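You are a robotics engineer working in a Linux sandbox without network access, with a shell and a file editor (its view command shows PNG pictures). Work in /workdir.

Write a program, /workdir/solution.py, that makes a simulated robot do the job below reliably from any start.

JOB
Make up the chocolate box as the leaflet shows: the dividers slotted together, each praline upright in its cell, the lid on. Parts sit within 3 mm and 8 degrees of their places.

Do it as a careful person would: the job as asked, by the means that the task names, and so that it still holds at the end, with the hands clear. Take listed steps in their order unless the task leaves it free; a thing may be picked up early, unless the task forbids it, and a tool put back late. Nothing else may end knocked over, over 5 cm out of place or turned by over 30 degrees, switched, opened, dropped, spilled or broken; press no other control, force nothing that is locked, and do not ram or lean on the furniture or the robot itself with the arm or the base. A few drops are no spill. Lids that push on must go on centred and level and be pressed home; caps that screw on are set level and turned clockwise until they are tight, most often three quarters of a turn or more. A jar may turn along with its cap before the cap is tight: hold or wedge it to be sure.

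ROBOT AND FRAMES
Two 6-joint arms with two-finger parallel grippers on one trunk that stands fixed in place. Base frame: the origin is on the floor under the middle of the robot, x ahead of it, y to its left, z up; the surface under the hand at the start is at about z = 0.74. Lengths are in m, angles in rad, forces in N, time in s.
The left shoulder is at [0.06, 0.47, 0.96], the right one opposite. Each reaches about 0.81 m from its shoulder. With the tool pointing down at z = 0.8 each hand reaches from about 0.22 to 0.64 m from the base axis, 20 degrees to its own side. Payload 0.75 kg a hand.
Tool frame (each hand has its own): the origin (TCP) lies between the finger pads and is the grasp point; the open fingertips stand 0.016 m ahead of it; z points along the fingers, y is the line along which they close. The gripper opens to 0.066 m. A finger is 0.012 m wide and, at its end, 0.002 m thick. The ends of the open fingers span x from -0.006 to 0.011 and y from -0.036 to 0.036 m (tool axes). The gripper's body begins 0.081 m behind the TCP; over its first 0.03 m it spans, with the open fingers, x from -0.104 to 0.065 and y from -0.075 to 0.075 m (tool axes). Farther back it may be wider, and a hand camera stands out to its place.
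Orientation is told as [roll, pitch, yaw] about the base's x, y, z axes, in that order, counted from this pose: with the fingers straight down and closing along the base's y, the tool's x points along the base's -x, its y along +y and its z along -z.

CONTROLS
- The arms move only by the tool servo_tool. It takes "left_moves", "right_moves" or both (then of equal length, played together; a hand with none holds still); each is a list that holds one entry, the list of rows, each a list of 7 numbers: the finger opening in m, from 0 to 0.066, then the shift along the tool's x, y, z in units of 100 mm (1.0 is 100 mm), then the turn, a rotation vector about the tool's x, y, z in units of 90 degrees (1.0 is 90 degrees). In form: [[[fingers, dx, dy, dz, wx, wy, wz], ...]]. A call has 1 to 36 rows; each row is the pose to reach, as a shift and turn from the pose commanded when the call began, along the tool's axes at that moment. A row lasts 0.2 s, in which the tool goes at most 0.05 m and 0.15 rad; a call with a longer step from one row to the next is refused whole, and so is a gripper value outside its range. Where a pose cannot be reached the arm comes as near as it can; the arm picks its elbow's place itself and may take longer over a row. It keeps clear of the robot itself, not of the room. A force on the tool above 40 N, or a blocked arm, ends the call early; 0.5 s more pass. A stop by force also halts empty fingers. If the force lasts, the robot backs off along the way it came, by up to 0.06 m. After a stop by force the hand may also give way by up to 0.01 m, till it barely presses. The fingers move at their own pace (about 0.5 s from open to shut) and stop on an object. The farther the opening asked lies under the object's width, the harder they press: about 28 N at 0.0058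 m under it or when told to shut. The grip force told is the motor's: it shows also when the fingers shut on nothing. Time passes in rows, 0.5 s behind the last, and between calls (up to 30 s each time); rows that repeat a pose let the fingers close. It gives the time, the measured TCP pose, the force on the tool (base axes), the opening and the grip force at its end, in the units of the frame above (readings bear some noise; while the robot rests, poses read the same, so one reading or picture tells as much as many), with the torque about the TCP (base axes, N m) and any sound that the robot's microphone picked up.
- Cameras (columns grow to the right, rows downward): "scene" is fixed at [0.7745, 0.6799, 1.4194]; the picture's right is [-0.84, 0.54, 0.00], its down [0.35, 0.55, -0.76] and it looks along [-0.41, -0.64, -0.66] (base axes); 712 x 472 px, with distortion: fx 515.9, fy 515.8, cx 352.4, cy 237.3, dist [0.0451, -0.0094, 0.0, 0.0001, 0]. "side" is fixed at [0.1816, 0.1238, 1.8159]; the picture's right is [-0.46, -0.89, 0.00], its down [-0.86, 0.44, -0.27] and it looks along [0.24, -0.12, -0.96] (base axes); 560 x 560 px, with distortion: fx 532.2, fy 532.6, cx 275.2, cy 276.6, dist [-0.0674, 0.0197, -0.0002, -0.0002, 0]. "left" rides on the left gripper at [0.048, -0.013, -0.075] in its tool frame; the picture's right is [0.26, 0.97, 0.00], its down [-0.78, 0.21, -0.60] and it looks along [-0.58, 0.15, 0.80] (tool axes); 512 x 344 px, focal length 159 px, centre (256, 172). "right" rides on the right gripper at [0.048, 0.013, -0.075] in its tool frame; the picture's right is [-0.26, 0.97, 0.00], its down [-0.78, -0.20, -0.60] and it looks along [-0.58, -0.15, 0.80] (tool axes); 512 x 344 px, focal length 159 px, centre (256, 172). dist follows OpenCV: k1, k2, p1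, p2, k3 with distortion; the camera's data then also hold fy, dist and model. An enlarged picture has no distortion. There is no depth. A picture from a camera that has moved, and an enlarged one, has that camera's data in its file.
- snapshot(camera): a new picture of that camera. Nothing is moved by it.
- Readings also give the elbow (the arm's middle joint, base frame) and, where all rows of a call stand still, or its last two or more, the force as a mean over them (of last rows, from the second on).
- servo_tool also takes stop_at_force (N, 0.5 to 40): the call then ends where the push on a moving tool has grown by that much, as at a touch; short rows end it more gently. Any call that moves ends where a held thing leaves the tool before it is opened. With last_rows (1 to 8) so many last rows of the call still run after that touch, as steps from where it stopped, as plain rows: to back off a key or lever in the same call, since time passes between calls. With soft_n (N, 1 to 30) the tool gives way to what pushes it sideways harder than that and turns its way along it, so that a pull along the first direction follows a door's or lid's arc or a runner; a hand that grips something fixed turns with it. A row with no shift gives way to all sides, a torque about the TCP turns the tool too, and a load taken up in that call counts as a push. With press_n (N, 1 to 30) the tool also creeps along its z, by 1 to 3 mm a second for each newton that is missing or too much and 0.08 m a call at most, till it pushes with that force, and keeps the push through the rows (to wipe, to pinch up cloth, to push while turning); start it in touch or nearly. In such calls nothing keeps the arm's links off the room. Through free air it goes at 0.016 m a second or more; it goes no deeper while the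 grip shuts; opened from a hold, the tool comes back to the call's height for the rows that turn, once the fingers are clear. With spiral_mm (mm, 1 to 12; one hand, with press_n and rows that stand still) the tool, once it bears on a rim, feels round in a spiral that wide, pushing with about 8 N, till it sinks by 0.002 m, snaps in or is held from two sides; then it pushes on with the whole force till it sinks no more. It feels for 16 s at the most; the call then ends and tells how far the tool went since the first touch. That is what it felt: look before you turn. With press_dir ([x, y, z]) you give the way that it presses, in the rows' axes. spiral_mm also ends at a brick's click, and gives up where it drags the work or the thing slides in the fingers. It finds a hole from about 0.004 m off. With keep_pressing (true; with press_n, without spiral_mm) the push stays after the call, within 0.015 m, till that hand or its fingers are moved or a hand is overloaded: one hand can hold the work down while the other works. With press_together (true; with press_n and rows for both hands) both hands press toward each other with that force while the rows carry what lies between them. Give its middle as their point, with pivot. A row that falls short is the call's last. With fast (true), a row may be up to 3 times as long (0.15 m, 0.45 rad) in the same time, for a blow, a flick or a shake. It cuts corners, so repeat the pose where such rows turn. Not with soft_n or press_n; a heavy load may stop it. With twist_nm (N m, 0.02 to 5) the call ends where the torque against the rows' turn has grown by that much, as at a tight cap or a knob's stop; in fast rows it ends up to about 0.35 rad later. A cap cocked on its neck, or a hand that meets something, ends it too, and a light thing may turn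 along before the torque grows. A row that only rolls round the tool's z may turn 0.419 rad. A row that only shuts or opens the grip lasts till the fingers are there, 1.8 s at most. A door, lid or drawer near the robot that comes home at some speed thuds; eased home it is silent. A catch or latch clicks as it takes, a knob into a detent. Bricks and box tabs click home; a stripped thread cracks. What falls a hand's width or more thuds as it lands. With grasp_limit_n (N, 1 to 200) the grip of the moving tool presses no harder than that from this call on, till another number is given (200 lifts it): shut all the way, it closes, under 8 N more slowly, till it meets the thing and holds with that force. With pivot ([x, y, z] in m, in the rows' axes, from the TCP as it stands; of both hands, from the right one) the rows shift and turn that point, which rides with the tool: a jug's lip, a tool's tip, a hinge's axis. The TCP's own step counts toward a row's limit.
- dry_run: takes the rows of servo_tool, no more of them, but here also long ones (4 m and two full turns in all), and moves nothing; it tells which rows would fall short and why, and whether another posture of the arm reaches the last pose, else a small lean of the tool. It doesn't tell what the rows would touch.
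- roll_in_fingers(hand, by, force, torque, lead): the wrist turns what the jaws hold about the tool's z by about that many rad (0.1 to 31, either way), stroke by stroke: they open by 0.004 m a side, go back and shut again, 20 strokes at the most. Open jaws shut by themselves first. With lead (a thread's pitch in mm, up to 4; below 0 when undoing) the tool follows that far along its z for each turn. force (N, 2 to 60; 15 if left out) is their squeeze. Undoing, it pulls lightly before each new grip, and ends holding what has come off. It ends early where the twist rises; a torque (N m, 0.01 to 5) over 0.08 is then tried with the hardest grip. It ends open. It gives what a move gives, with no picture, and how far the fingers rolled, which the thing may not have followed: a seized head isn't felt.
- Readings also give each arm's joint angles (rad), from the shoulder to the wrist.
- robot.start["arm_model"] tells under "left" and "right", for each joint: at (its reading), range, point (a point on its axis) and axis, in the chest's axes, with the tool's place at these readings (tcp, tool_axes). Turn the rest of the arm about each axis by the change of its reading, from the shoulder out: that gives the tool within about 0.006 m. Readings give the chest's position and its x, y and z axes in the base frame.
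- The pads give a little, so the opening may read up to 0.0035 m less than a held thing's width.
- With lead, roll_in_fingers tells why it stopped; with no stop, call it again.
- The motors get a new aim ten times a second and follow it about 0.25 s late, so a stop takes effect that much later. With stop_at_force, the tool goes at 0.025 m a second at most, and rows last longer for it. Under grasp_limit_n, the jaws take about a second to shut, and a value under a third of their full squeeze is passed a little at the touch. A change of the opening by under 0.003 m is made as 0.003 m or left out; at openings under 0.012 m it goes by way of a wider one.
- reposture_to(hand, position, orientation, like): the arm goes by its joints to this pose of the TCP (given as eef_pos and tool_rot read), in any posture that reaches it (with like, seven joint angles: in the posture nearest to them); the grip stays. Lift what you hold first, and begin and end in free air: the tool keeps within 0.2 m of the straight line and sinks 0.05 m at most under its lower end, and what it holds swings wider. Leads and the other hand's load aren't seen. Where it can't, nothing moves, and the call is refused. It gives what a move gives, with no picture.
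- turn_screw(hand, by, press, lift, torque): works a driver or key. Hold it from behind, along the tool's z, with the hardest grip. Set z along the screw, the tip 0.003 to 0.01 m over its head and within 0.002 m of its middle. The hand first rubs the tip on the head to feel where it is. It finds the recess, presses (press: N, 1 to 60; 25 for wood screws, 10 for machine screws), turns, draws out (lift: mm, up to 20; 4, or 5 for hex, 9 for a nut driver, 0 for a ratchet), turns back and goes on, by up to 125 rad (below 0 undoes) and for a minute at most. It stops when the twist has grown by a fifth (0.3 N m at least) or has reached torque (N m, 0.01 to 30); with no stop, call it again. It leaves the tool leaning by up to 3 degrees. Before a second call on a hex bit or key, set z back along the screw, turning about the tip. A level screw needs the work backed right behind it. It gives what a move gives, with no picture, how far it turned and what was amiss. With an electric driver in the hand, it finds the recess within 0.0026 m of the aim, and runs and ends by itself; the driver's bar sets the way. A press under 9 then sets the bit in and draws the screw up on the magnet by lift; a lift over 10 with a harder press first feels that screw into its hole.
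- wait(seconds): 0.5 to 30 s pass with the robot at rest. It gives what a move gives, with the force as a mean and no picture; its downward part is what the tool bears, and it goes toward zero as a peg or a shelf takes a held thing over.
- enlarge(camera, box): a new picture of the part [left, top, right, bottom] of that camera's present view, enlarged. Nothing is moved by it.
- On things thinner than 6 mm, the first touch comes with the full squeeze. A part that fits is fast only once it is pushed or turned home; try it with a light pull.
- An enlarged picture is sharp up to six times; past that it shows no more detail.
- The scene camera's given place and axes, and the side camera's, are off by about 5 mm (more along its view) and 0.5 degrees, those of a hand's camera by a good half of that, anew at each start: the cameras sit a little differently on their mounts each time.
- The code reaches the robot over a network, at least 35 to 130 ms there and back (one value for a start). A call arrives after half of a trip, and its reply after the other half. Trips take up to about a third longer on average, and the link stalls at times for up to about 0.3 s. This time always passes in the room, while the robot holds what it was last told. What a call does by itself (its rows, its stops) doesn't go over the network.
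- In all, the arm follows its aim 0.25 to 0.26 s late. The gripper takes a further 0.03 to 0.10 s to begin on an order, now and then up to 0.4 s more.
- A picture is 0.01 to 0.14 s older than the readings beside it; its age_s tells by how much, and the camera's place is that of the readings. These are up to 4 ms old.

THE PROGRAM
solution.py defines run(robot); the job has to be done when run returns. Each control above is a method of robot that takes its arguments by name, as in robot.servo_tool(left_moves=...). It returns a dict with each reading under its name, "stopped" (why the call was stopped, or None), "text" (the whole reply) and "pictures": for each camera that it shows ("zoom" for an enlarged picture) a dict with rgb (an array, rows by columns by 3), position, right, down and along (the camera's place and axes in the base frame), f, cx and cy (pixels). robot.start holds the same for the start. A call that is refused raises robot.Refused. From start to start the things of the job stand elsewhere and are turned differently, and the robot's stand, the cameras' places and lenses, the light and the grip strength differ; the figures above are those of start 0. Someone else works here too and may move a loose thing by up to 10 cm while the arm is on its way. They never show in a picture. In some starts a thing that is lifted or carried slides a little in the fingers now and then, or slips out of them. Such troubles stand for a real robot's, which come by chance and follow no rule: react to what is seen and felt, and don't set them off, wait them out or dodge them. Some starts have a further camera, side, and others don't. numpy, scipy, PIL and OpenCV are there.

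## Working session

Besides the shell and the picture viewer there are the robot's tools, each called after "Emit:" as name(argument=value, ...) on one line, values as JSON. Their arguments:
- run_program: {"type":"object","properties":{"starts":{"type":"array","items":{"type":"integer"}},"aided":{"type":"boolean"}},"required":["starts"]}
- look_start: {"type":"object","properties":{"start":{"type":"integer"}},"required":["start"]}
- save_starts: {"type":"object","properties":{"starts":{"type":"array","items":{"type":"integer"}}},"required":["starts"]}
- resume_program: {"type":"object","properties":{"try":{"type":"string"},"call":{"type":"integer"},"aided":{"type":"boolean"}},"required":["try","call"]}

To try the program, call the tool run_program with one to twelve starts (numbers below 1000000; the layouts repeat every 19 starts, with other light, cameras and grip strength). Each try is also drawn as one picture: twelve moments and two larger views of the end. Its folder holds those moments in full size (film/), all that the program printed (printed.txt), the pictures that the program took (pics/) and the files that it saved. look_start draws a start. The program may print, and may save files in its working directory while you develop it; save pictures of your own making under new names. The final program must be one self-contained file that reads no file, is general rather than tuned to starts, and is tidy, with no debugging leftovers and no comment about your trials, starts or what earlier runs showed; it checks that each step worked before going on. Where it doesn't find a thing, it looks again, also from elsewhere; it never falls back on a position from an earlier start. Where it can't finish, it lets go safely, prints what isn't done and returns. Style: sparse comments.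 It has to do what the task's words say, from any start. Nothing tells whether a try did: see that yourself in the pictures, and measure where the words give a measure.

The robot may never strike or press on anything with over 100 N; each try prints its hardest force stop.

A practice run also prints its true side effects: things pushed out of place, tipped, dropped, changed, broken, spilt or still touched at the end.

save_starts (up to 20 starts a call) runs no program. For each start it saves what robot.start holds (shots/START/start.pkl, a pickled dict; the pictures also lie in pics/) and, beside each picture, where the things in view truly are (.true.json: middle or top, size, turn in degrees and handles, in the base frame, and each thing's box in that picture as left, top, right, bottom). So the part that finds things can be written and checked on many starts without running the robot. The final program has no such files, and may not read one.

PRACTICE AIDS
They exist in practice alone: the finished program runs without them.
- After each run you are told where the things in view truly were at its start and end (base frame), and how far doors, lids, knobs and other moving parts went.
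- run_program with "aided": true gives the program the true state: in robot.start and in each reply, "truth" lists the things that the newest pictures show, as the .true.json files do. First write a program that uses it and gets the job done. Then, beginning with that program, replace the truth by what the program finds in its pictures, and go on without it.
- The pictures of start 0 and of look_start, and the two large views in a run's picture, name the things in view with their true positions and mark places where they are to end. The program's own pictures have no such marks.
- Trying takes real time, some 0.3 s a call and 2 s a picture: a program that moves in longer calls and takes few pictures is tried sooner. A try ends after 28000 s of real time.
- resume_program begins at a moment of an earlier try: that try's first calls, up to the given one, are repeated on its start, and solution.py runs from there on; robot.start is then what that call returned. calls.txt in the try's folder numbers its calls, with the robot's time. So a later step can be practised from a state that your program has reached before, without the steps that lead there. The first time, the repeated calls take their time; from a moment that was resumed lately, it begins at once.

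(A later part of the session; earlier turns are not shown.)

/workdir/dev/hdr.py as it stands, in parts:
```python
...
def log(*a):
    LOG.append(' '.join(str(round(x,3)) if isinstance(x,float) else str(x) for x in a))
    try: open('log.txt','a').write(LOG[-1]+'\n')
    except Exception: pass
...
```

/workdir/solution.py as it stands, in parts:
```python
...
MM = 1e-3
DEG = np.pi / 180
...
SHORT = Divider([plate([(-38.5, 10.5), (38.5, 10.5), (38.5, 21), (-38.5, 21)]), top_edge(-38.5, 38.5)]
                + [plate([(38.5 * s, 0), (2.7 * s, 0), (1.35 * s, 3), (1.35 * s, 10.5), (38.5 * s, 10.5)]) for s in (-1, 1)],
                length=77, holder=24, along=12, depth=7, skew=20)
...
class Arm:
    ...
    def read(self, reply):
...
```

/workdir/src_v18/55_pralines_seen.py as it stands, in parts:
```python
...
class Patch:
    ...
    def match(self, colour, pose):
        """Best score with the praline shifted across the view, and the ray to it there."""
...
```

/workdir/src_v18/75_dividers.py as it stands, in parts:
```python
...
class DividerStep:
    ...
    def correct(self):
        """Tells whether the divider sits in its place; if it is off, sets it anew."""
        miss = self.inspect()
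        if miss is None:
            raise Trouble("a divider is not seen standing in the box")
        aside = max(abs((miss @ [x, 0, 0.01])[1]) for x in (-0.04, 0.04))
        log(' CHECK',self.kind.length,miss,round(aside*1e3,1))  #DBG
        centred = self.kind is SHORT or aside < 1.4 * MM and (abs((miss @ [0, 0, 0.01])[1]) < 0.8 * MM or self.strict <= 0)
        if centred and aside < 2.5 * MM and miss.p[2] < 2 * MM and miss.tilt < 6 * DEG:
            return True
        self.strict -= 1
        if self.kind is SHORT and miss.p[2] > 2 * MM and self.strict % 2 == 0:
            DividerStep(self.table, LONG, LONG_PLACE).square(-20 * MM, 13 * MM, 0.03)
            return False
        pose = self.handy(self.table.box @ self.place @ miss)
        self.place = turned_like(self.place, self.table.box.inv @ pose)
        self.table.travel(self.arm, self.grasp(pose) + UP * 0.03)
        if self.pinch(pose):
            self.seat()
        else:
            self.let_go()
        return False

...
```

View /workdir/v/a.png

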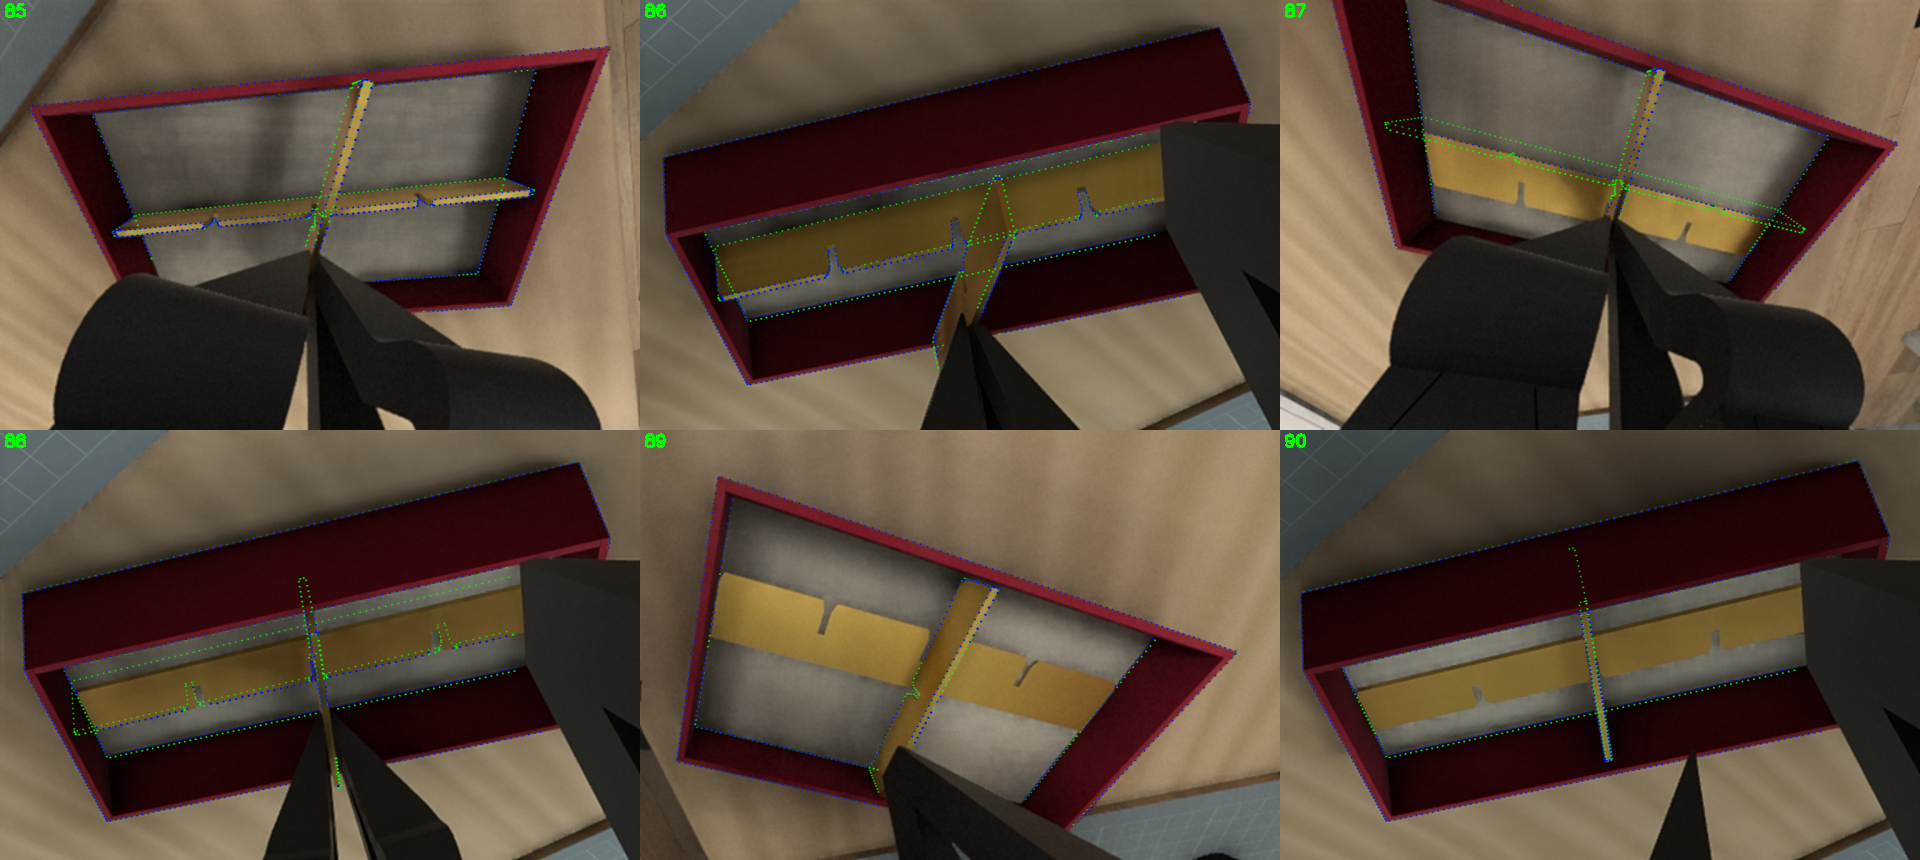

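```bash
cd /workdir && python3 - <<'E'
import re,glob,numpy as np
Z=[]
for f in sorted(glob.glob('runs/0[45]*_start*/log.txt')):
    for l in open(f):
        m=re.match(r' CHECK 77 <\[([^\]]*)\] \[([^\]]*)\]> (\S+)',l)
        if m:
            p=[float(x) for x in m[1].split()]; r=[float(x) for x in m[2].split()]
            Z.append((p[2],f.split('/')[1],p,r))
z=np.array([a[0] for a in Z]); print(len(z)); print(np.histogram(z,[-5,-1,-.5,0,.3,.5,.7,1,1.3,1.6,2,2.5,5,30]))
for a in Z:
    if 0.6<a[0]<2.6: print(a)
E
```

```text
468
(array([  0,   1,  18, 187, 120,  56,  24,   0,   0,   1,  25,   5,  31]), array([-5. , -1. , -0.5,  0. ,  0.3,  0.5,  0.7,  1. ,  1.3,  1.6,  2. ,
        2.5,  5. , 30. ]))
(0.8, '040_start147', [0.5, -1.1, 0.8], [0.1, -0.2, -0.4])
(0.8, '040_start154', [0.4, -0.2, 0.8], [-0.0, -0.2, -0.5])
(0.8, '040_start157', [-0.1, -0.6, 0.8], [0.3, 0.0, -0.3])
(0.8, '042_start172', [0.3, 0.5, 0.8], [0.2, -0.2, -0.2])
(0.7, '043_start186', [0.3, 0.7, 0.7], [0.6, -0.2, -1.7])
(0.8, '043_start192', [-0.3, -0.3, 0.8], [0.5, -0.2, 0.8])
(0.8, '045_start195', [0.7, -0.9, 0.8], [0.2, -0.2, 0.7])
(0.7, '046_start186', [-0.4, -0.7, 0.7], [0.0, 0.1, 0.1])
(0.7, '046_start186', [0.1, -0.5, 0.7], [0.8, -0.4, 0.3])
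(0.9, '046_start215', [0.1, -1.0, 0.9], [-0.7, 0.4, -0.3])
(0.8, '052_start228', [0.4, 0.6, 0.8], [0.4, -0.1, 0.3])
(0.7, '052_start229', [0.4, -0.2, 0.7], [0.4, 0.1, 1.0])
(0.8, '052_start234', [0.1, -0.7, 0.8], [0.1, -0.7, 0.5])
(0.8, '052_start236', [-0.1, 0.8, 0.8], [0.6, -0.1, 0.5])
(0.7, '052_start236', [0.3, -0.7, 0.7], [0.2, -0.2, -0.1])
(0.8, '053_start244', [0.7, -1.1, 0.8], [-0.2, -0.0, 0.0])
(0.9, '053_start248', [-0.6, 0.0, 0.9], [0.7, -0.2, 0.6])
(0.8, '054_start301', [0.3, 0.0, 0.8], [-0.1, -0.1, 0.4])
(0.8, '054_start304', [0.7, 0.5, 0.8], [0.2, -0.1, -0.2])
(0.8, '055_start301', [0.7, 0.0, 0.8], [-0.0, -0.2, 0.2])
(0.7, '055_start304', [-0.6, 0.7, 0.7], [-0.6, -0.2, 0.6])
(0.7, '056_start254', [-0.2, 1.0, 0.7], [0.4, -0.5, 0.9])
(2.3, '059_start317', [-0.7, -0.7, 2.3], [-0.4, -0.2, 0.1])
(2.3, '059_start317', [-0.6, -0.7, 2.3], [-0.4, -0.2, 0.0])
(2.3, '059_start317', [-0.1, -1.5, 2.3], [0.1, 2.5, 0.3])
(2.2, '059_start317', [-0.2, -1.4, 2.2], [0.2, 2.5, 0.3])
(2.2, '059_start317', [-0.5, -0.3, 2.2], [0.2, 2.4, -0.3])
(2.3, '059_start317', [-0.5, -0.3, 2.3], [0.2, 2.5, -0.2])
(2.2, '059_start317', [-0.4, 0.4, 2.2], [0.3, 2.5, -0.3])
(2.2, '059_start317', [-0.5, 0.4, 2.2], [0.4, 2.4, -0.3])
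(2.1, '059_start317', [-0.2, 0.0, 2.1], [0.2, 2.5, -0.1])
(2.1, '059_start317', [-0.1, 0.0, 2.1], [0.2, 2.3, -0.2])
(2.0, '059_start317', [-0.3, -0.4, 2.0], [0.1, 2.0, -0.1])
(1.8, '059_start317', [0.2, 0.9, 1.8], [0.0, -1.8, -0.6])
(2.2, '059_start317', [0.7, 0.2, 2.2], [0.2, -2.7, -0.1])
(2.2, '059_start317', [0.3, 0.1, 2.2], [0.0, -2.8, -0.1])
(2.2, '059_start317', [-0.7, 0.2, 2.2], [-0.1, 2.7, 0.5])
(2.2, '059_start317', [-0.6, 0.2, 2.2], [-0.1, 2.6, 0.5])
(2.3, '059_start317', [-0.2, -0.3, 2.3], [-0.2, 2.7, 0.5])
(2.2, '059_start317', [-0.2, -0.3, 2.2], [-0.1, 2.7, 0.5])
(2.3, '059_start317', [-0.5, -0.4, 2.3], [-0.2, 2.8, 0.3])
(2.2, '059_start317', [-0.4, -0.4, 2.2], [-0.0, 2.7, 0.3])
(2.2, '059_start317', [-0.6, -0.1, 2.2], [-0.3, 2.8, 0.1])
(2.2, '059_start317', [-0.5, -0.0, 2.2], [-0.0, 2.7, 0.0])
(2.3, '059_start317', [-0.2, 1.6, 2.3], [-0.2, 2.7, 0.8])
(2.2, '059_start317', [-0.2, 1.6, 2.2], [-0.2, 2.6, 0.8])
(2.2, '059_start317', [-0.7, 0.4, 2.2], [-0.2, 2.7, 0.6])
(2.2, '059_start317', [-0.7, 0.4, 2.2], [-0.1, 2.7, 0.6])
(0.7, '059_start318', [-0.1, -0.5, 0.7], [0.2, -0.1, 0.4])
(0.7, '059_start320', [-0.3, 1.0, 0.7], [0.3, -0.0, 0.2])
```

```bash
cd /workdir && python3 - <<'E'
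import sys; sys.path.insert(0,'dev')
p='src/75_dividers.py'; s=open(p).read()
s=s.replace("""        if centred and aside < 2.5 * MM and miss.p[2] < 2 * MM and miss.tilt < 6 * DEG:
""","""        down = miss.p[2] < (1.5 if self.kind is SHORT else 2) * MM
        if centred and down and aside < 2.5 * MM and miss.tilt < 6 * DEG:
""").replace("if self.kind is SHORT and miss.p[2] > 2 * MM and self.strict % 2 == 0:","if self.kind is SHORT and not down and self.strict % 2 == 0:")
open(p,'w').write(s)
E
python3 build.py final && wc -l solution.py && awk 'length>125' solution.py; sed -n 1,560p solution.py
```

```text
2365 lines
2365 solution.py
"""Makes up the chocolate box: dividers, pralines, lid."""
import re
from collections import Counter
from contextlib import suppress
from copy import copy
from functools import cache, partial
from itertools import combinations, product

import cv2
import numpy as np
from scipy.optimize import least_squares
from scipy.spatial import ConvexHull
from scipy.spatial.transform import Rotation

MM = 1e-3
DEG = np.pi / 180
UP = np.array([0.0, 0.0, 1.0])


class Trouble(Exception):
    """A step did not work out."""


class Stopped(Trouble):
    """A move ended early; the hand has backed off."""


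# ---------------------------------------------------------------- geometry

def turn(vector):
    return cv2.Rodrigues(np.array(vector, float))[0]


def turn_of(R):
    return Rotation.from_matrix(R).as_rotvec()


def about_z(angle):
    return turn([0, 0, angle])


def wrap(angle, period=2 * np.pi):
    return (angle + period / 2) % period - period / 2


def norm(v):
    return float(np.linalg.norm(v))


def heading(v):
    return float(np.arctan2(v[1], v[0]))


def pointing_down(yaw, lean=0.0):
    """Tool axes that face along yaw, with the fingers leaning forward by lean."""
    return about_z(yaw) @ turn([0, -lean, 0]) @ np.diag([-1.0, 1.0, -1.0])


class Pose:
    def __init__(self, p=(0, 0, 0), R=np.eye(3)):
        self.p, self.R = np.array(p, float), np.array(R, float)

    def __matmul__(self, other):
        if isinstance(other, Pose):
            return Pose(self.p + self.R @ other.p, self.R @ other.R)
        return np.asarray(other, float) @ self.R.T + self.p

    def __add__(self, shift):
        return Pose(self.p + shift, self.R)

    @property
    def inv(self):
        return Pose(-self.R.T @ self.p, self.R.T)

    @property
    def yaw(self):
        return heading(self.R[:, 0])

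    @property
    def tilt(self):
        return float(np.arccos(np.clip(self.R[2, 2], -1, 1)))

    @property
    def vector(self):
        return np.r_[self.p, turn_of(self.R)]


def moved(vector):
    return Pose(vector[:3], turn(vector[3:]))


def flat(x, y, z, yaw):
    return Pose([x, y, z], about_z(yaw))


# ---------------------------------------------------------------- pictures and model fitting

RED, GOLD, BLUE, WHITE, DARK, SHINE, MAT, CUP, OTHER = range(1, 10)


def ramp(x, low, high):
    return np.clip((x - low) / (high - low), 0, 1)


def likeness(rgb, stuff):
    """Grows the more a colour looks like this stuff; only differences count for SHINE, WHITE and DARK."""
    log = np.log(rgb + 12.0)
    red, yellow = log[..., 0] - log[..., 1], log[..., 1] - log[..., 2]
    if stuff == RED:
        return ramp(red, 0.35, 0.8)
    if stuff == GOLD:
        return ramp(yellow, 0.3, 0.6) * ramp(red, 0.85, 0.6)
    if stuff == SHINE:
        return likeness(rgb, GOLD) + 1.5 * log[..., 1]
    if stuff == BLUE:
        return ramp(yellow, -0.15, -0.45)
    if stuff == MAT:
        return ramp(red + 0.5 * yellow, 0.14, 0.02) * ramp(rgb.max(-1), 45, 70)
    if stuff == CUP:
        brown = np.maximum(ramp(red - 0.8 * yellow, 0.02, 0.14), ramp(rgb.max(-1), 32, 20))
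        return brown * ramp(red, 0.85, 0.6) * ramp(yellow, -0.2, -0.08) * ramp(rgb.max(-1), 125, 95)
    if stuff == WHITE:
        return 1.5 * log.min(-1)
    return -1.2 * log.max(-1)


def colour_balance(rgb):
    """Gains that take the green or purple cast out of a camera's picture of the table."""
    lit = np.log(rgb[rgb.min(-1) >= np.median(rgb.min(-1))] + 12.0)
    cast = np.median(lit @ [1, -1.8, 0.8]) + 0.03
    return np.exp([0, np.clip(cast / 1.8, -0.05, 0.05), 0], dtype=np.float32)


class View:
    def __init__(self, picture):
        self.rgb = picture["rgb"].astype(np.float32)
        axes = np.array([picture["right"], picture["down"], picture["along"]]).T
        self.pose = Pose(picture["position"], Rotation.from_matrix(axes).as_matrix())
        self.f = picture["f"]
        self.centre = np.array([picture["cx"], picture["cy"]]) - 0.5
        self.dist = picture.get("dist", (0, 0))
        self.size = np.array(self.rgb.shape[1::-1])
        self.hidden = np.zeros(self.rgb.shape[:2], np.uint8)

    def depth(self, points):
        return (np.asarray(points) - self.pose.p) @ self.pose.R[:, 2]

    def project(self, points):
        q = self.pose.inv @ points
        x = q[..., :2] / np.maximum(q[..., 2:], 2 * MM)
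        if self.dist[0]:
            r = np.minimum((x * x).sum(-1, keepdims=True), 1.5)
            x = x * (1 + self.dist[0] * r + self.dist[1] * r * r)
        return x * self.f + self.centre

    def rays(self, pixels):
        x = (np.asarray(pixels) - self.centre) / self.f
        return np.concatenate([x, np.ones_like(x[..., :1])], -1) @ self.pose.R.T

    def colours(self, pixels):
        u = np.asarray(pixels, np.float32)
        return cv2.remap(self.rgb, u[..., 0], u[..., 1], cv2.INTER_LINEAR, borderMode=cv2.BORDER_REPLICATE)

    def shows(self, pixels, margin=2):
        inside = (pixels >= margin).all(-1) & (pixels <= self.size - 1 - margin).all(-1)
        u = np.clip(np.round(pixels), 0, self.size - 1).astype(int)
        return inside & (self.hidden[u[..., 1], u[..., 0]] == 0)

    def paint(self, mask, points, value=1):
        outline = cv2.convexHull(np.round(np.clip(self.project(points), -2e4, 2e4) * 8).astype(np.int32))
        cv2.fillConvexPoly(mask, outline, value, cv2.LINE_8, 3)


class Part:
    """A convex solid of one stuff, from its corners in mm."""

    def __init__(self, corners, stuff):
        hull = ConvexHull(np.array(corners, float) * MM)
        self.stuff, self.corners = stuff, hull.points[hull.vertices]
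        _, first, face = np.unique(hull.equations.round(6) + 0.0, axis=0, return_index=True, return_inverse=True)
        face = face.ravel()
        self.planes = hull.equations[first]
        edges = [(np.delete(hull.simplices[i], k), face[i], face[j])
                 for i, row in enumerate(hull.neighbors) for k, j in enumerate(row) if face[i] < face[j]]
        self.edges = hull.points[np.array([e[0] for e in edges])]
        self.sides = np.array([e[1:] for e in edges])

    def outline(self, eye, step):
        """Points on the edges that bound the solid as seen from eye, and their directions."""
        front = self.planes[:, :3] @ eye + self.planes[:, 3] > 0
        edges = self.edges[front[self.sides[:, 0]] != front[self.sides[:, 1]]]
        along = edges[:, 1] - edges[:, 0]
        length = np.linalg.norm(along, axis=1)
        count = np.maximum(np.where(length > 1.5 * MM, 2, 1), np.round(length / step)).astype(int)
        which = np.repeat(np.arange(len(edges)), count)
        share = (np.arange(len(which)) - (np.cumsum(count) - count)[which] + 0.5) / count[which]
        return edges[which, 0] + along[which] * share[:, None], (along / length[:, None])[which]

    def hit(self, eye, rays):
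        speed = rays @ self.planes[:, :3].T
        t = -(self.planes[:, :3] @ eye + self.planes[:, 3]) / np.where(speed == 0, 1e-12, speed)
        enter, leave = np.where(speed < 0, t, -np.inf).max(1), np.where(speed < 0, np.inf, t).min(1)
        return np.where((enter < leave) & (enter > 0), enter, np.inf)


def cast(bodies, eye, rays):
    depth, stuff = np.full(len(rays), np.inf), np.zeros(len(rays), int)
    for shape, pose in bodies:
        local_eye, local_rays = pose.inv @ eye, rays @ pose.R
        for part in shape:
            t = part.hit(local_eye, local_rays)
            stuff[t < depth] = part.stuff
            depth = np.minimum(depth, t)
    return depth, stuff


def contour(view, shape, pose, stuff, step, others=()):
    """Visible border of a stuff: model points, pixels, outward normals, depths."""
    found = [part.outline(pose.inv @ view.pose.p, step) for part in shape if stuff != SHINE or part.stuff == SHINE]
    points, along = np.vstack([f[0] for f in found]), np.vstack([f[1] for f in found])
    pixels, depth = view.project(pose @ points), view.depth(pose @ points)
    tangent = view.project(pose @ (points + along * 1e-4)) - pixels
    length = np.linalg.norm(tangent, axis=1)
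    keep = (depth > 0.02) & (length * depth > 0.1e-4 * view.f) & view.shows(pixels, 3)
    points, pixels, depth = points[keep], pixels[keep], depth[keep]
    normal = tangent[keep][:, ::-1] * [-1, 1] / length[keep, None]
    aside = normal * (3e-5 * view.f / depth)[:, None]
    bodies = [(shape, pose), *others]
    (t0, s0), (t1, s1) = (cast(bodies, view.pose.p, view.rays(pixels + k * aside)) for k in (-1, 1))
    if stuff == GOLD:
        s0, s1 = np.where(s0 == SHINE, GOLD, s0), np.where(s1 == SHINE, GOLD, s1)
    keep = ((s0 == stuff) != (s1 == stuff)) & (np.minimum(t0, t1) > depth - 1.2 * MM)
    normal = np.where((s0 == stuff)[:, None], normal, -normal)
    return points[keep], pixels[keep], normal[keep], depth[keep]


def find_edges(view, pixels, normal, stuff, reach):
    """Where, along each normal and within reach pixels, the stuff ends."""
    m = 4
    x = np.arange(-2 * int(reach + 4), 2 * int(reach + 4) + 1) * 0.5
    line = pixels[:, None] + x[None, :, None] * normal[:, None]
    tangent = (normal[:, ::-1] * [-1, 1])[:, None]
    rgb = sum(view.colours(line + k * tangent) for k in (-1, 0, 1)) / 3
    like = likeness(rgb, stuff)

    def at(values, k):
        return values[:, m + 1 + k:len(x) - m - 1 + k]

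    drop = np.minimum(np.maximum(at(like, -m), at(like, -2)) - at(like, m), 1)
    slope = np.linalg.norm(at(rgb, 1) - at(rgb, -1), axis=-1)
    score = np.where(drop > 0.3, drop * np.sqrt(slope), 0) * np.exp(-0.5 * (at(x[None], 0) / reach) ** 2)
    best = score.argmax(1) + m + 1
    window = rgb[np.arange(len(rgb))[:, None], best[:, None] + np.arange(-m - 1, m + 2)]
    rise = (window * (window[:, -2] - window[:, 1])[:, None]).sum(-1)
    rise = rise[:, 2:] - rise[:, :-2]
    rise = np.maximum(rise - 0.35 * rise.max(1, keepdims=True), 0)
    offset = x[best] + (rise * np.arange(-m, m + 1) * 0.5).sum(1) / (rise.sum(1) + 1e-6)
    edge = pixels + offset[:, None] * normal
    return edge, (score.max(1) > 0.8) & view.shows(edge + 2 * normal) & view.shows(edge - 2 * normal)


class Fit:
    """Pose of a shape that best explains its borders in the views.

    sigma: how far (m, rad, in the shape's axes) it may lie from the guess; reach: search widths in mm."""

    def __init__(self, views, shape, guess, stuffs, sigma, reach=(4, 2, 1), step=2 * MM, others=()):
        self.views, self.pose, self.share, self.count, self.info = views, guess, 0.0, 0, np.zeros((6, 6))
        stiff = 1 / np.array(sigma) ** 2
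        for width in reach:
            self.marks, expected = [], 0
            for view in views:
                for stuff in stuffs:
                    points, pixels, normal, depth = contour(view, shape, self.pose, stuff, step, others)
                    if len(points):
                        wide = max(2.0, width * MM * view.f / np.median(depth))
                        edge, ok = find_edges(view, pixels, normal, stuff, wide)
                        self.marks.append((view, points[ok], edge[ok], normal[ok]))
                        expected += len(points)
            if sum(len(mark[1]) for mark in self.marks) < 8:
                return
            for k in range(7):
                slopes, miss, noise = self.misses()
                scale = np.maximum(1.5 * noise, 0.6 * width * MM * 0.7 ** k)
                weight = 0.25 / (noise * (1 + (miss / scale) ** 2)) ** 2
                self.info = slopes.T @ (slopes * weight[:, None])
                pull = slopes.T @ (weight * miss) + stiff * (self.pose.inv @ guess).vector
                self.pose = self.pose @ moved(np.linalg.solve(self.info + np.diag(stiff), pull))
        self.count = int((np.abs(miss) < 3 * noise).sum())
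        self.share = self.count / expected

    @staticmethod
    def best(views, shape, guesses, *args, **options):
        fits = [Fit(views, shape, guess, *args, **options) for guess in guesses]
        return max(fits, key=lambda fit: fit.count * fit.share ** 2)

    def misses(self):
        slopes, miss, noise = [], [], []
        for view, points, edge, normal in self.marks:
            q = view.pose.inv @ (self.pose @ points)
            pixel = q[:, 2] / view.f
            out = np.c_[normal, -(normal * q[:, :2]).sum(1) / q[:, 2]] @ view.pose.R.T @ self.pose.R
            slopes.append(np.c_[out, np.cross(points, out)])
            miss.append(((edge - view.project(self.pose @ points)) * normal).sum(1) * pixel)
            noise.append(np.hypot(0.3 * pixel, 0.12 * MM))
        return np.vstack(slopes), np.concatenate(miss), np.concatenate(noise)


# ---------------------------------------------------------------- the things (mm; origin in the middle of the underside)

TABLE = 0.74
BOARD = TABLE + 6 * MM
FLOOR = 3.2 * MM
RIM = 30 * MM
DIVIDER_HEIGHT = 21 * MM
LID_HEIGHT = 14 * MM


def cuboid(xs, ys, zs):
    return [(x, y, z) for x in xs for y in ys for z in zs]


def plate(outline):
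    return Part([(x, y, z) for x, z in outline for y in (-1, 1)], GOLD)


def top_edge(x0, x1):
    return Part(cuboid((x0, x1), (-1, 1), (21, 21.02)), SHINE)


def tooth(x0, x1, bevel0, bevel1):
    return [plate([(x0, 10.5), (x0, 18), (x0 + bevel0, 21), (x1 - bevel1, 21), (x1, 18), (x1, 10.5)]),
            top_edge(x0 + bevel0, x1 - bevel1)]


class Divider:
    """A kind of divider: its solids, its holder's, where it is pinched (mm) and how far askew it enters the box."""

    def __init__(self, parts, length, holder, along, depth, skew):
        self.parts, self.length, self.along, self.depth, self.skew = parts, length, along * MM, depth * MM, skew * DEG
        self.holder = [Part(cuboid((-holder, holder), (1.4 * s, 9.4 * s), (0, 6)), OTHER) for s in (-1, 1)]

    def __iter__(self):
        return iter(self.parts)


BOX = ([Part(cuboid((-81.5, 81.5), (39 * s, 41.5 * s), (0, 30)), RED) for s in (-1, 1)]
       + [Part(cuboid((79 * s, 81.5 * s), (-39, 39), (0, 30)), RED) for s in (-1, 1)]
       + [Part(cuboid((-79, 79), (-39, 39), (0, 4.4)), OTHER)])
LONG = Divider([plate([(-78.5, 0), (78.5, 0), (78.5, 10.5), (-78.5, 10.5)])] + tooth(-78.5, -41.35, 0, 1.35)
               + tooth(-38.65, -1.35, 1.35, 1.35) + tooth(1.35, 38.65, 1.35, 1.35) + tooth(41.35, 78.5, 1.35, 0),
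               length=157, holder=47, along=-20, depth=9, skew=15)
SHORT = Divider([plate([(-38.5, 10.5), (38.5, 10.5), (38.5, 21), (-38.5, 21)]), top_edge(-38.5, 38.5)]
                + [plate([(38.5 * s, 0), (2.7 * s, 0), (1.35 * s, 3), (1.35 * s, 10.5), (38.5 * s, 10.5)]) for s in (-1, 1)],
                length=77, holder=24, along=12, depth=7, skew=20)
LID = ([Part(cuboid((-84, 84), (-44, 44), (0, 14)), RED),
        Part(cuboid((-80.3, 80.3), (-40.3, 40.3), (14, 14.05)), OTHER),
        Part(cuboid((-84.3, 84.3), (-9, 9), (0.2, 14.3)), GOLD)]
       + [Part(cuboid((3 * s,), (-9, 9), (14, 25)) + cuboid((22 * s, 39 * s), (-9, 9), (14, 38)), GOLD) for s in (-1, 1)])


def lathe(profile, stuff):
    angles = np.arange(18) * 20 * DEG
    return Part([(r * np.cos(a), r * np.sin(a), z) for r, z in profile for a in angles], stuff)


# A praline's origin is the middle of its cup's rim.
CUP_HEIGHT = 11 * MM
DOMES = {RED: [(11.9, 0), (11.7, 3.5), (10.3, 7), (7, 9.1), (2, 9.8)],
         GOLD: [(12.2, 0), (12.1, 6.5), (11.1, 8.9), (8.5, 10)],
         BLUE: [(12.2, 0), (11.5, 2.9), (9, 6.9), (5.4, 9.8), (1.3, 11.3)],
         WHITE: [(12.3, 0), (12.1, 4.6), (10.9, 7.4), (7.5, 9), (3, 9.3)]}
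PRALINE = {colour: [lathe([(10.7, -10.7), (13.3, 0)], CUP), lathe(dome, colour)] for colour, dome in DOMES.items()}


def fingertips(gap):
    return [Part([(x, s * (gap * 500 + y), z) for x, y, z in cuboid((-2.5, 7.6), (0, 1.45), (16,))
                  + [(-11.4, 2.1, -14), (14.8, 2.1, -14), (-11.4, 14.7, -14), (13.5, 14.7, -14)]], DARK) for s in (-1, 1)]


def finger_hulls(gap):
    """Corner lists (m, tool axes) that enclose the fingers."""
    hulls = (cuboid((-3.3, 8.4), (-0.5, 2.2), (16.7,)) + cuboid((-19, 21), (3.5, 26), (-40,)),
             cuboid((-19, 20), (4, 24), (-36,)) + cuboid((-23, 29), (4.5, 27), (-47, -58))
             + cuboid((-23, 26), (4.5, 30), (-81,)))
    return [(np.array(hull) * MM + [0, gap / 2, 0]) * [1, s, 1] for hull in hulls for s in (-1, 1)]


HAND_HULLS = [np.array(cuboid((-104, 70), (-78, 78), (-62, -125))) * MM,
              np.array(cuboid((-70, 50), (-45, 45), (-125, -240))) * MM]
HAND_POINTS = np.array(cuboid(range(-104, 70, 13), range(-78, 79, 13), (-81,))
                       + cuboid((30, 50, 70), range(-39, 40, 13), (-64,))
                       + cuboid((-104, -60, 70), (-78, 0, 78), (-100, -125))
                       + cuboid((-70, 50), (-45, 45), range(-145, -250, -20))) * MM


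def finger_points(gap):
    """Points on the fingers' outer edges (m, tool axes)."""
    return np.array([(x, s * (gap * 500 + y), 16 - h) for h in np.r_[0:20:0.5, 20:60:4] for s in (-1, 1)
                     for x in (-2.5 - 0.3 * h, 2.5, 7.6 + 0.24 * h) for y in (0, 1.45 + 0.44 * h)]) * MM


# ---------------------------------------------------------------- arms

JOINTS = [0, 1, 3, 4, 5, 6]
WIDE = 0.066
WRIST = np.array([0, 0, -0.2])
BASE_FRONT, BASE_TOP, POST, TRUNK = 0.19, 0.855, 0.13, 0.14


class Chain:
    """Kinematics of one arm."""

    def __init__(self, start, side):
        model = start["arm_model"][side]
        chest = Pose(start["chest position"], Rotation.from_matrix(np.array(start["chest axes"]).T).as_matrix())
        self.rest, self.limits = np.array(model["at"])[JOINTS], np.array(model["range"])[JOINTS]
        self.points = chest @ np.array(model["point"])[JOINTS]
        axes = np.array(model["axis"])[JOINTS] @ chest.R.T
        self.axes = axes / np.linalg.norm(axes, axis=1, keepdims=True)
        self.tool = chest @ Pose(model["tcp"], Rotation.from_matrix(np.array(model["tool_axes"]).T).as_matrix())
        self.shoulder = self.points[1]

    def frames(self, q):
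        frames = [Pose()]
        for axis, point, angle in zip(self.axes, self.points, q - self.rest):
            R = turn(axis * angle)
            frames.append(frames[-1] @ Pose(point - R @ point, R))
        return frames

    def pose(self, q):
        return self.frames(q)[-1] @ self.tool

    def joints(self, goal, seed=None):
        if seed is None:
            swing, way = heading(goal @ WRIST - self.shoulder), self.axes[0, 2]
            q = np.array([way * swing, 0.5, 1.3, 0, 1.3, wrap(way * (swing + np.pi / 2 - heading(goal.R[:, 1])))])
        else:
            q = np.array(seed)
        for _ in range(40):
            frames = self.frames(q)
            pose = frames[-1] @ self.tool
            miss = np.r_[goal.p - pose.p, turn_of(goal.R @ pose.R.T)]
            if np.abs(miss).max() < 1e-6:
                if seed is None:
                    q[5] = wrap(q[5])
                return q
            axes = np.array([f.R @ axis for f, axis in zip(frames, self.axes)])
            points = np.array([f @ point for f, point in zip(frames, self.points)])
            slopes = np.c_[np.cross(axes, pose.p - points), axes].T
            change = np.linalg.solve(slopes.T @ slopes + 1e-6 * np.eye(6), slopes.T @ miss)
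            q += change * min(1, 0.4 / np.abs(change).max())
        return None


class Arm:
    """Moves by true poses: offsets hold the calibration; the aim leads each joint by its sag and friction."""

    def __init__(self, robot, side):
        self.robot, self.side, self.chain = robot, side, Chain(robot.start, side)
        self.outward = np.sign(self.chain.shoulder[1])
        self.offsets, self.way, self.learned = np.zeros(6), np.zeros(6), np.zeros((2, 6))
        self.opening = WIDE
        self.read(robot.start)
        self.lens = View(robot.start["pictures"][side])
        self.balance = colour_balance(self.lens.rgb)
        self.given_mount = self.mount = self.chain.pose(self.q).inv @ self.lens.pose
        self.anchor()

    def read(self, reply):
        R = Rotation.from_euler("xyz", reply[self.side + "_tool_rot"]).as_matrix() @ pointing_down(0)
        self.q = np.array(reply[self.side + "_joint angles"])[JOINTS]
        exact = self.chain.joints(Pose(reply[self.side + "_eef_pos"], R), self.q)
        self.q = self.q if exact is None else exact
        self.gap = reply[self.side + "_finger_gap"]
        self.force = np.array(reply[self.side + "_wrist_force"])
        self.reply = reply

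    @property
    def pose(self):
        return self.chain.pose(self.q + self.offsets)

    @property
    def camera(self):
        return self.pose @ self.mount

    def lead(self, q, way):
        out = norm((self.chain.pose(q) @ WRIST - self.chain.shoulder)[:2]) - 0.4
        sag = np.array([0, -0.8 - 3.3 * out, -0.48, 0, 0, 0])
        friction = np.array([0.1, 0.75 + 1.5 * out, 0.32, 0.2, 0.27, 0.22])
        return (sag + way * friction) * DEG + ((1 - way) * self.learned[0] + (1 + way) * self.learned[1]) / 2

    def bearing(self, point):
        return heading(point - self.chain.shoulder)

    def stretch(self, pose):
        return norm(pose @ WRIST - self.chain.shoulder)

    def can(self, pose, most=0.58):
        """Whether the pose is within easy reach, clear of the robot's body and of the wrist's singular posture."""
        hand = pose @ HAND_POINTS
        at_body = (np.hypot(*(hand - self.chain.shoulder).T[:2]) < POST) | (np.hypot(*hand.T[:2]) < TRUNK)
        if self.stretch(pose) > most or (at_body | (hand[:, 0] < BASE_FRONT) & (hand[:, 2] < BASE_TOP)).any():
            return False
        q = self.chain.joints(pose)
        if q is None or q[4] <= 0.15:
            return False
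        to_limits = ((q - self.offsets)[:, None] - self.chain.limits) * [1, -1]
        return bool((to_limits.min(1) > [0.12, 0.04, 0.12, 0.12, 0.12, 0.12]).all())

    def hulls(self):
        pose, frames = self.pose, self.chain.frames(self.q + self.offsets)
        cube = np.array(cuboid(*[(-0.045, 0.045)] * 3))
        forearm = np.vstack([frames[3] @ self.chain.points[2] + cube, pose @ WRIST + cube])
        return [pose @ hull for hull in finger_hulls(self.gap) + HAND_HULLS] + [forearm]

    def play(self, aims, **options):
        """Plays joint aims as rows; tells whether they ran to their end."""
        for first in range(0, len(aims), 36):
            origin, rows = self.chain.pose(self.aim).inv, []
            for self.aim in aims[first:first + 36]:
                step = (origin @ self.chain.pose(self.aim)).vector
                rows.append([float(v) for v in (self.opening, *step[:3] * 10, *step[3:] * 2 / np.pi)])
            self.read(self.robot.servo_tool(**{self.side + "_moves": [rows]}, **options))
            shortfall = max(map(float, re.findall(r"short by ([\d.]+) m", self.reply["text"])), default=0)
            if self.reply["stopped"] or shortfall > 2.5 * MM:
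                return False
        return True

    def send(self, aims, **options):
        if not self.play(aims, **options):
            reason = (self.reply["stopped"] or f"{self.side} hand: out of reach").split(";")[0]
            print(f"Backing off: {reason}.")
            self.back_off()
            raise Stopped(reason)

    def anchor(self):
        """Rows count from a command that cannot be read; this sets it outright."""
        self.aim = self.q + self.lead(self.q, self.way)
        pose = self.chain.pose(self.aim)
        angles = Rotation.from_matrix(pose.R @ pointing_down(0)).as_euler("xyz")
        with suppress(self.robot.Refused):
            self.read(self.robot.reposture_to(hand=self.side, position=pose.p.tolist(), orientation=angles.tolist(),
                                              like=list(self.reply[self.side + "_joint angles"])))

    def back_off(self):
        start = self.aim = self.q
        end = self.chain.joints(self.chain.pose(start) + UP * 0.04, start)
        self.play([start + (end - start) * k / 6 for k in range(1, 7)] if end is not None else [start])
        self.way = np.sign(self.q - start) * (np.abs(self.q - start) > 0.3 * DEG)
        self.anchor()

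    def learn(self, before):
        lag = self.aim - self.q - self.lead(self.q, self.way)
        for row, way in zip(self.learned, (-1, 1)):
            row += 0.3 * np.clip(lag, -0.6 * DEG, 0.6 * DEG) * (self.way == way) * ((self.q - before) * way > 0.25 * DEG)

    def follow(self, path, **options):
        """Leads the joints along these true angles."""
        aims, aim, at, before = [], self.aim, self.q.copy(), self.q
```

```bash
cd /workdir && cp solution.py final_v4.py && rm -rf src_v18 && cp -r src src_v18 && cat src/90_run.py && cat dev/chk.py && cat dev/r055.txt | head -3
```

```text
# ---------------------------------------------------------------- the job

def steps(table):
    sweets, shorts = PralineWork(table), [DividerStep(table, SHORT, place) for place in SHORT_PLACES]

    def set_out():
        table.set_out()
        table.box = turned_like(table.box, flat(0, 0, 0, -np.pi / 2))
        table.station()

    def pralines():
        for colour, place in sweets.unfilled():
            sweets.pack(colour, place)

    def squaring():
        table.station()
        for tolerance in np.linspace(2.3, 3.2, 6) * MM:
            for short in shorts:
                short.straighten()
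            misses = sweets.off_centre(tolerance)
            if not misses:
                return
            for miss in misses:
                with suppress(Stopped):
                    sweets.nudge(*miss)
        raise Trouble("a praline could not be centred")

    return [("finding the box", table.calibrate),
            ("finding the parts", table.take_stock),
            ("finding the pralines", sweets.take_stock),
            ("bringing the box within reach", set_out),
            ("the long divider", DividerStep(table, LONG, LONG_PLACE).run),
            *[(f"short divider {k + 1}", short.run) for k, short in enumerate(shorts)],
            ("the pralines", pralines),
            ("checking the filling", squaring),
            ("the lid", LidStep(table).run)]


def persist(step):
    for _ in range(2):
        try:
            return step()
        except Stopped:
            continue
    return step()


def run(robot):
    table = Table(robot)
    left_to_do = steps(table)
    try:
        while left_to_do:
            table.tag=left_to_do[0][0]; log('STEP',table.tag,table.left.reply['t'])  #DBG
            persist(left_to_do[0][1])
            left_to_do.pop(0)
        print("The chocolate box is made up.")
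    except Exception as trouble:
        import traceback; log(traceback.format_exc())  #DBG
        print(f"Giving up: {trouble}. Not done: {', '.join(name for name, _ in left_to_do)}.")
    for arm in table.arms:
        try:
            persist(partial(table.let_go, arm))
        except (Trouble, robot.Refused) as trouble:
            print(f"The {arm.side} hand is not clear: {trouble}.")
    dump(table)  #DBG
# usage: chk.py file ; lines: start | box x y yaw | 8 pralines x y (order red gold blue white blue white gold red)
import sys,re,glob,numpy as np
np.set_printoptions(precision=1,suppress=True,linewidth=200)
C='RGBWBWGR'; ALL=[]
for l in open(sys.argv[1]):
    v=[float(x) for x in l.replace('|',' ').split()]
    if not v: continue
    s,bx,by,yaw=v[:4]; P=np.array(v[4:]).reshape(-1,2); a=np.radians(yaw)
    if np.sin(a)<0: a+=np.pi
    R=np.array([[np.cos(a),-np.sin(a)],[np.sin(a),np.cos(a)]]); L=(P-[bx,by])@R
    cells=np.array([(60-40*k,side*20) for side in (-1,1) for k in range(4)])
    idx=[np.linalg.norm(L-c,axis=1).argmin() for c in cells]; E=L[idx]-cells
    ok=''.join(C[i] for i in idx)=='RGBWBWGR'
    rot=(E[:,1]*cells[:,0]-E[:,0]*cells[:,1]).sum()/(cells**2).sum(); rot=np.clip(rot,-.0087,.0087); E2=E-rot*np.c_[-cells[:,1],cells[:,0]]
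    print(int(s),'order',ok,'r',np.linalg.norm(E2,axis=1),'mean(base)',E2.mean(0)@R.T,'sd',E2.std(0))
    ALL.append(E2@R.T)
A=np.array(ALL); print('base: mean',A.mean((0,1)),'sd',A.std((0,1)).round(2).tolist(),'within-run sd',(A-A.mean(1,keepdims=True)).std((0,1)).round(2).tolist(),'run-mean sd',A.mean(1).std(0).round(2).tolist())
246 389 86 149 | 432 39 382 113 417 93 362 79 328 100 451 73 396 59 348 134
301 409 113 151 | 367 159 402 140 348 125 472 100 437 120 383 105 416 85 452 66
302 271 47 -82 | 260 -15 288 70 244 103 299 -10 293 30 251 64 256 25 284 109
```

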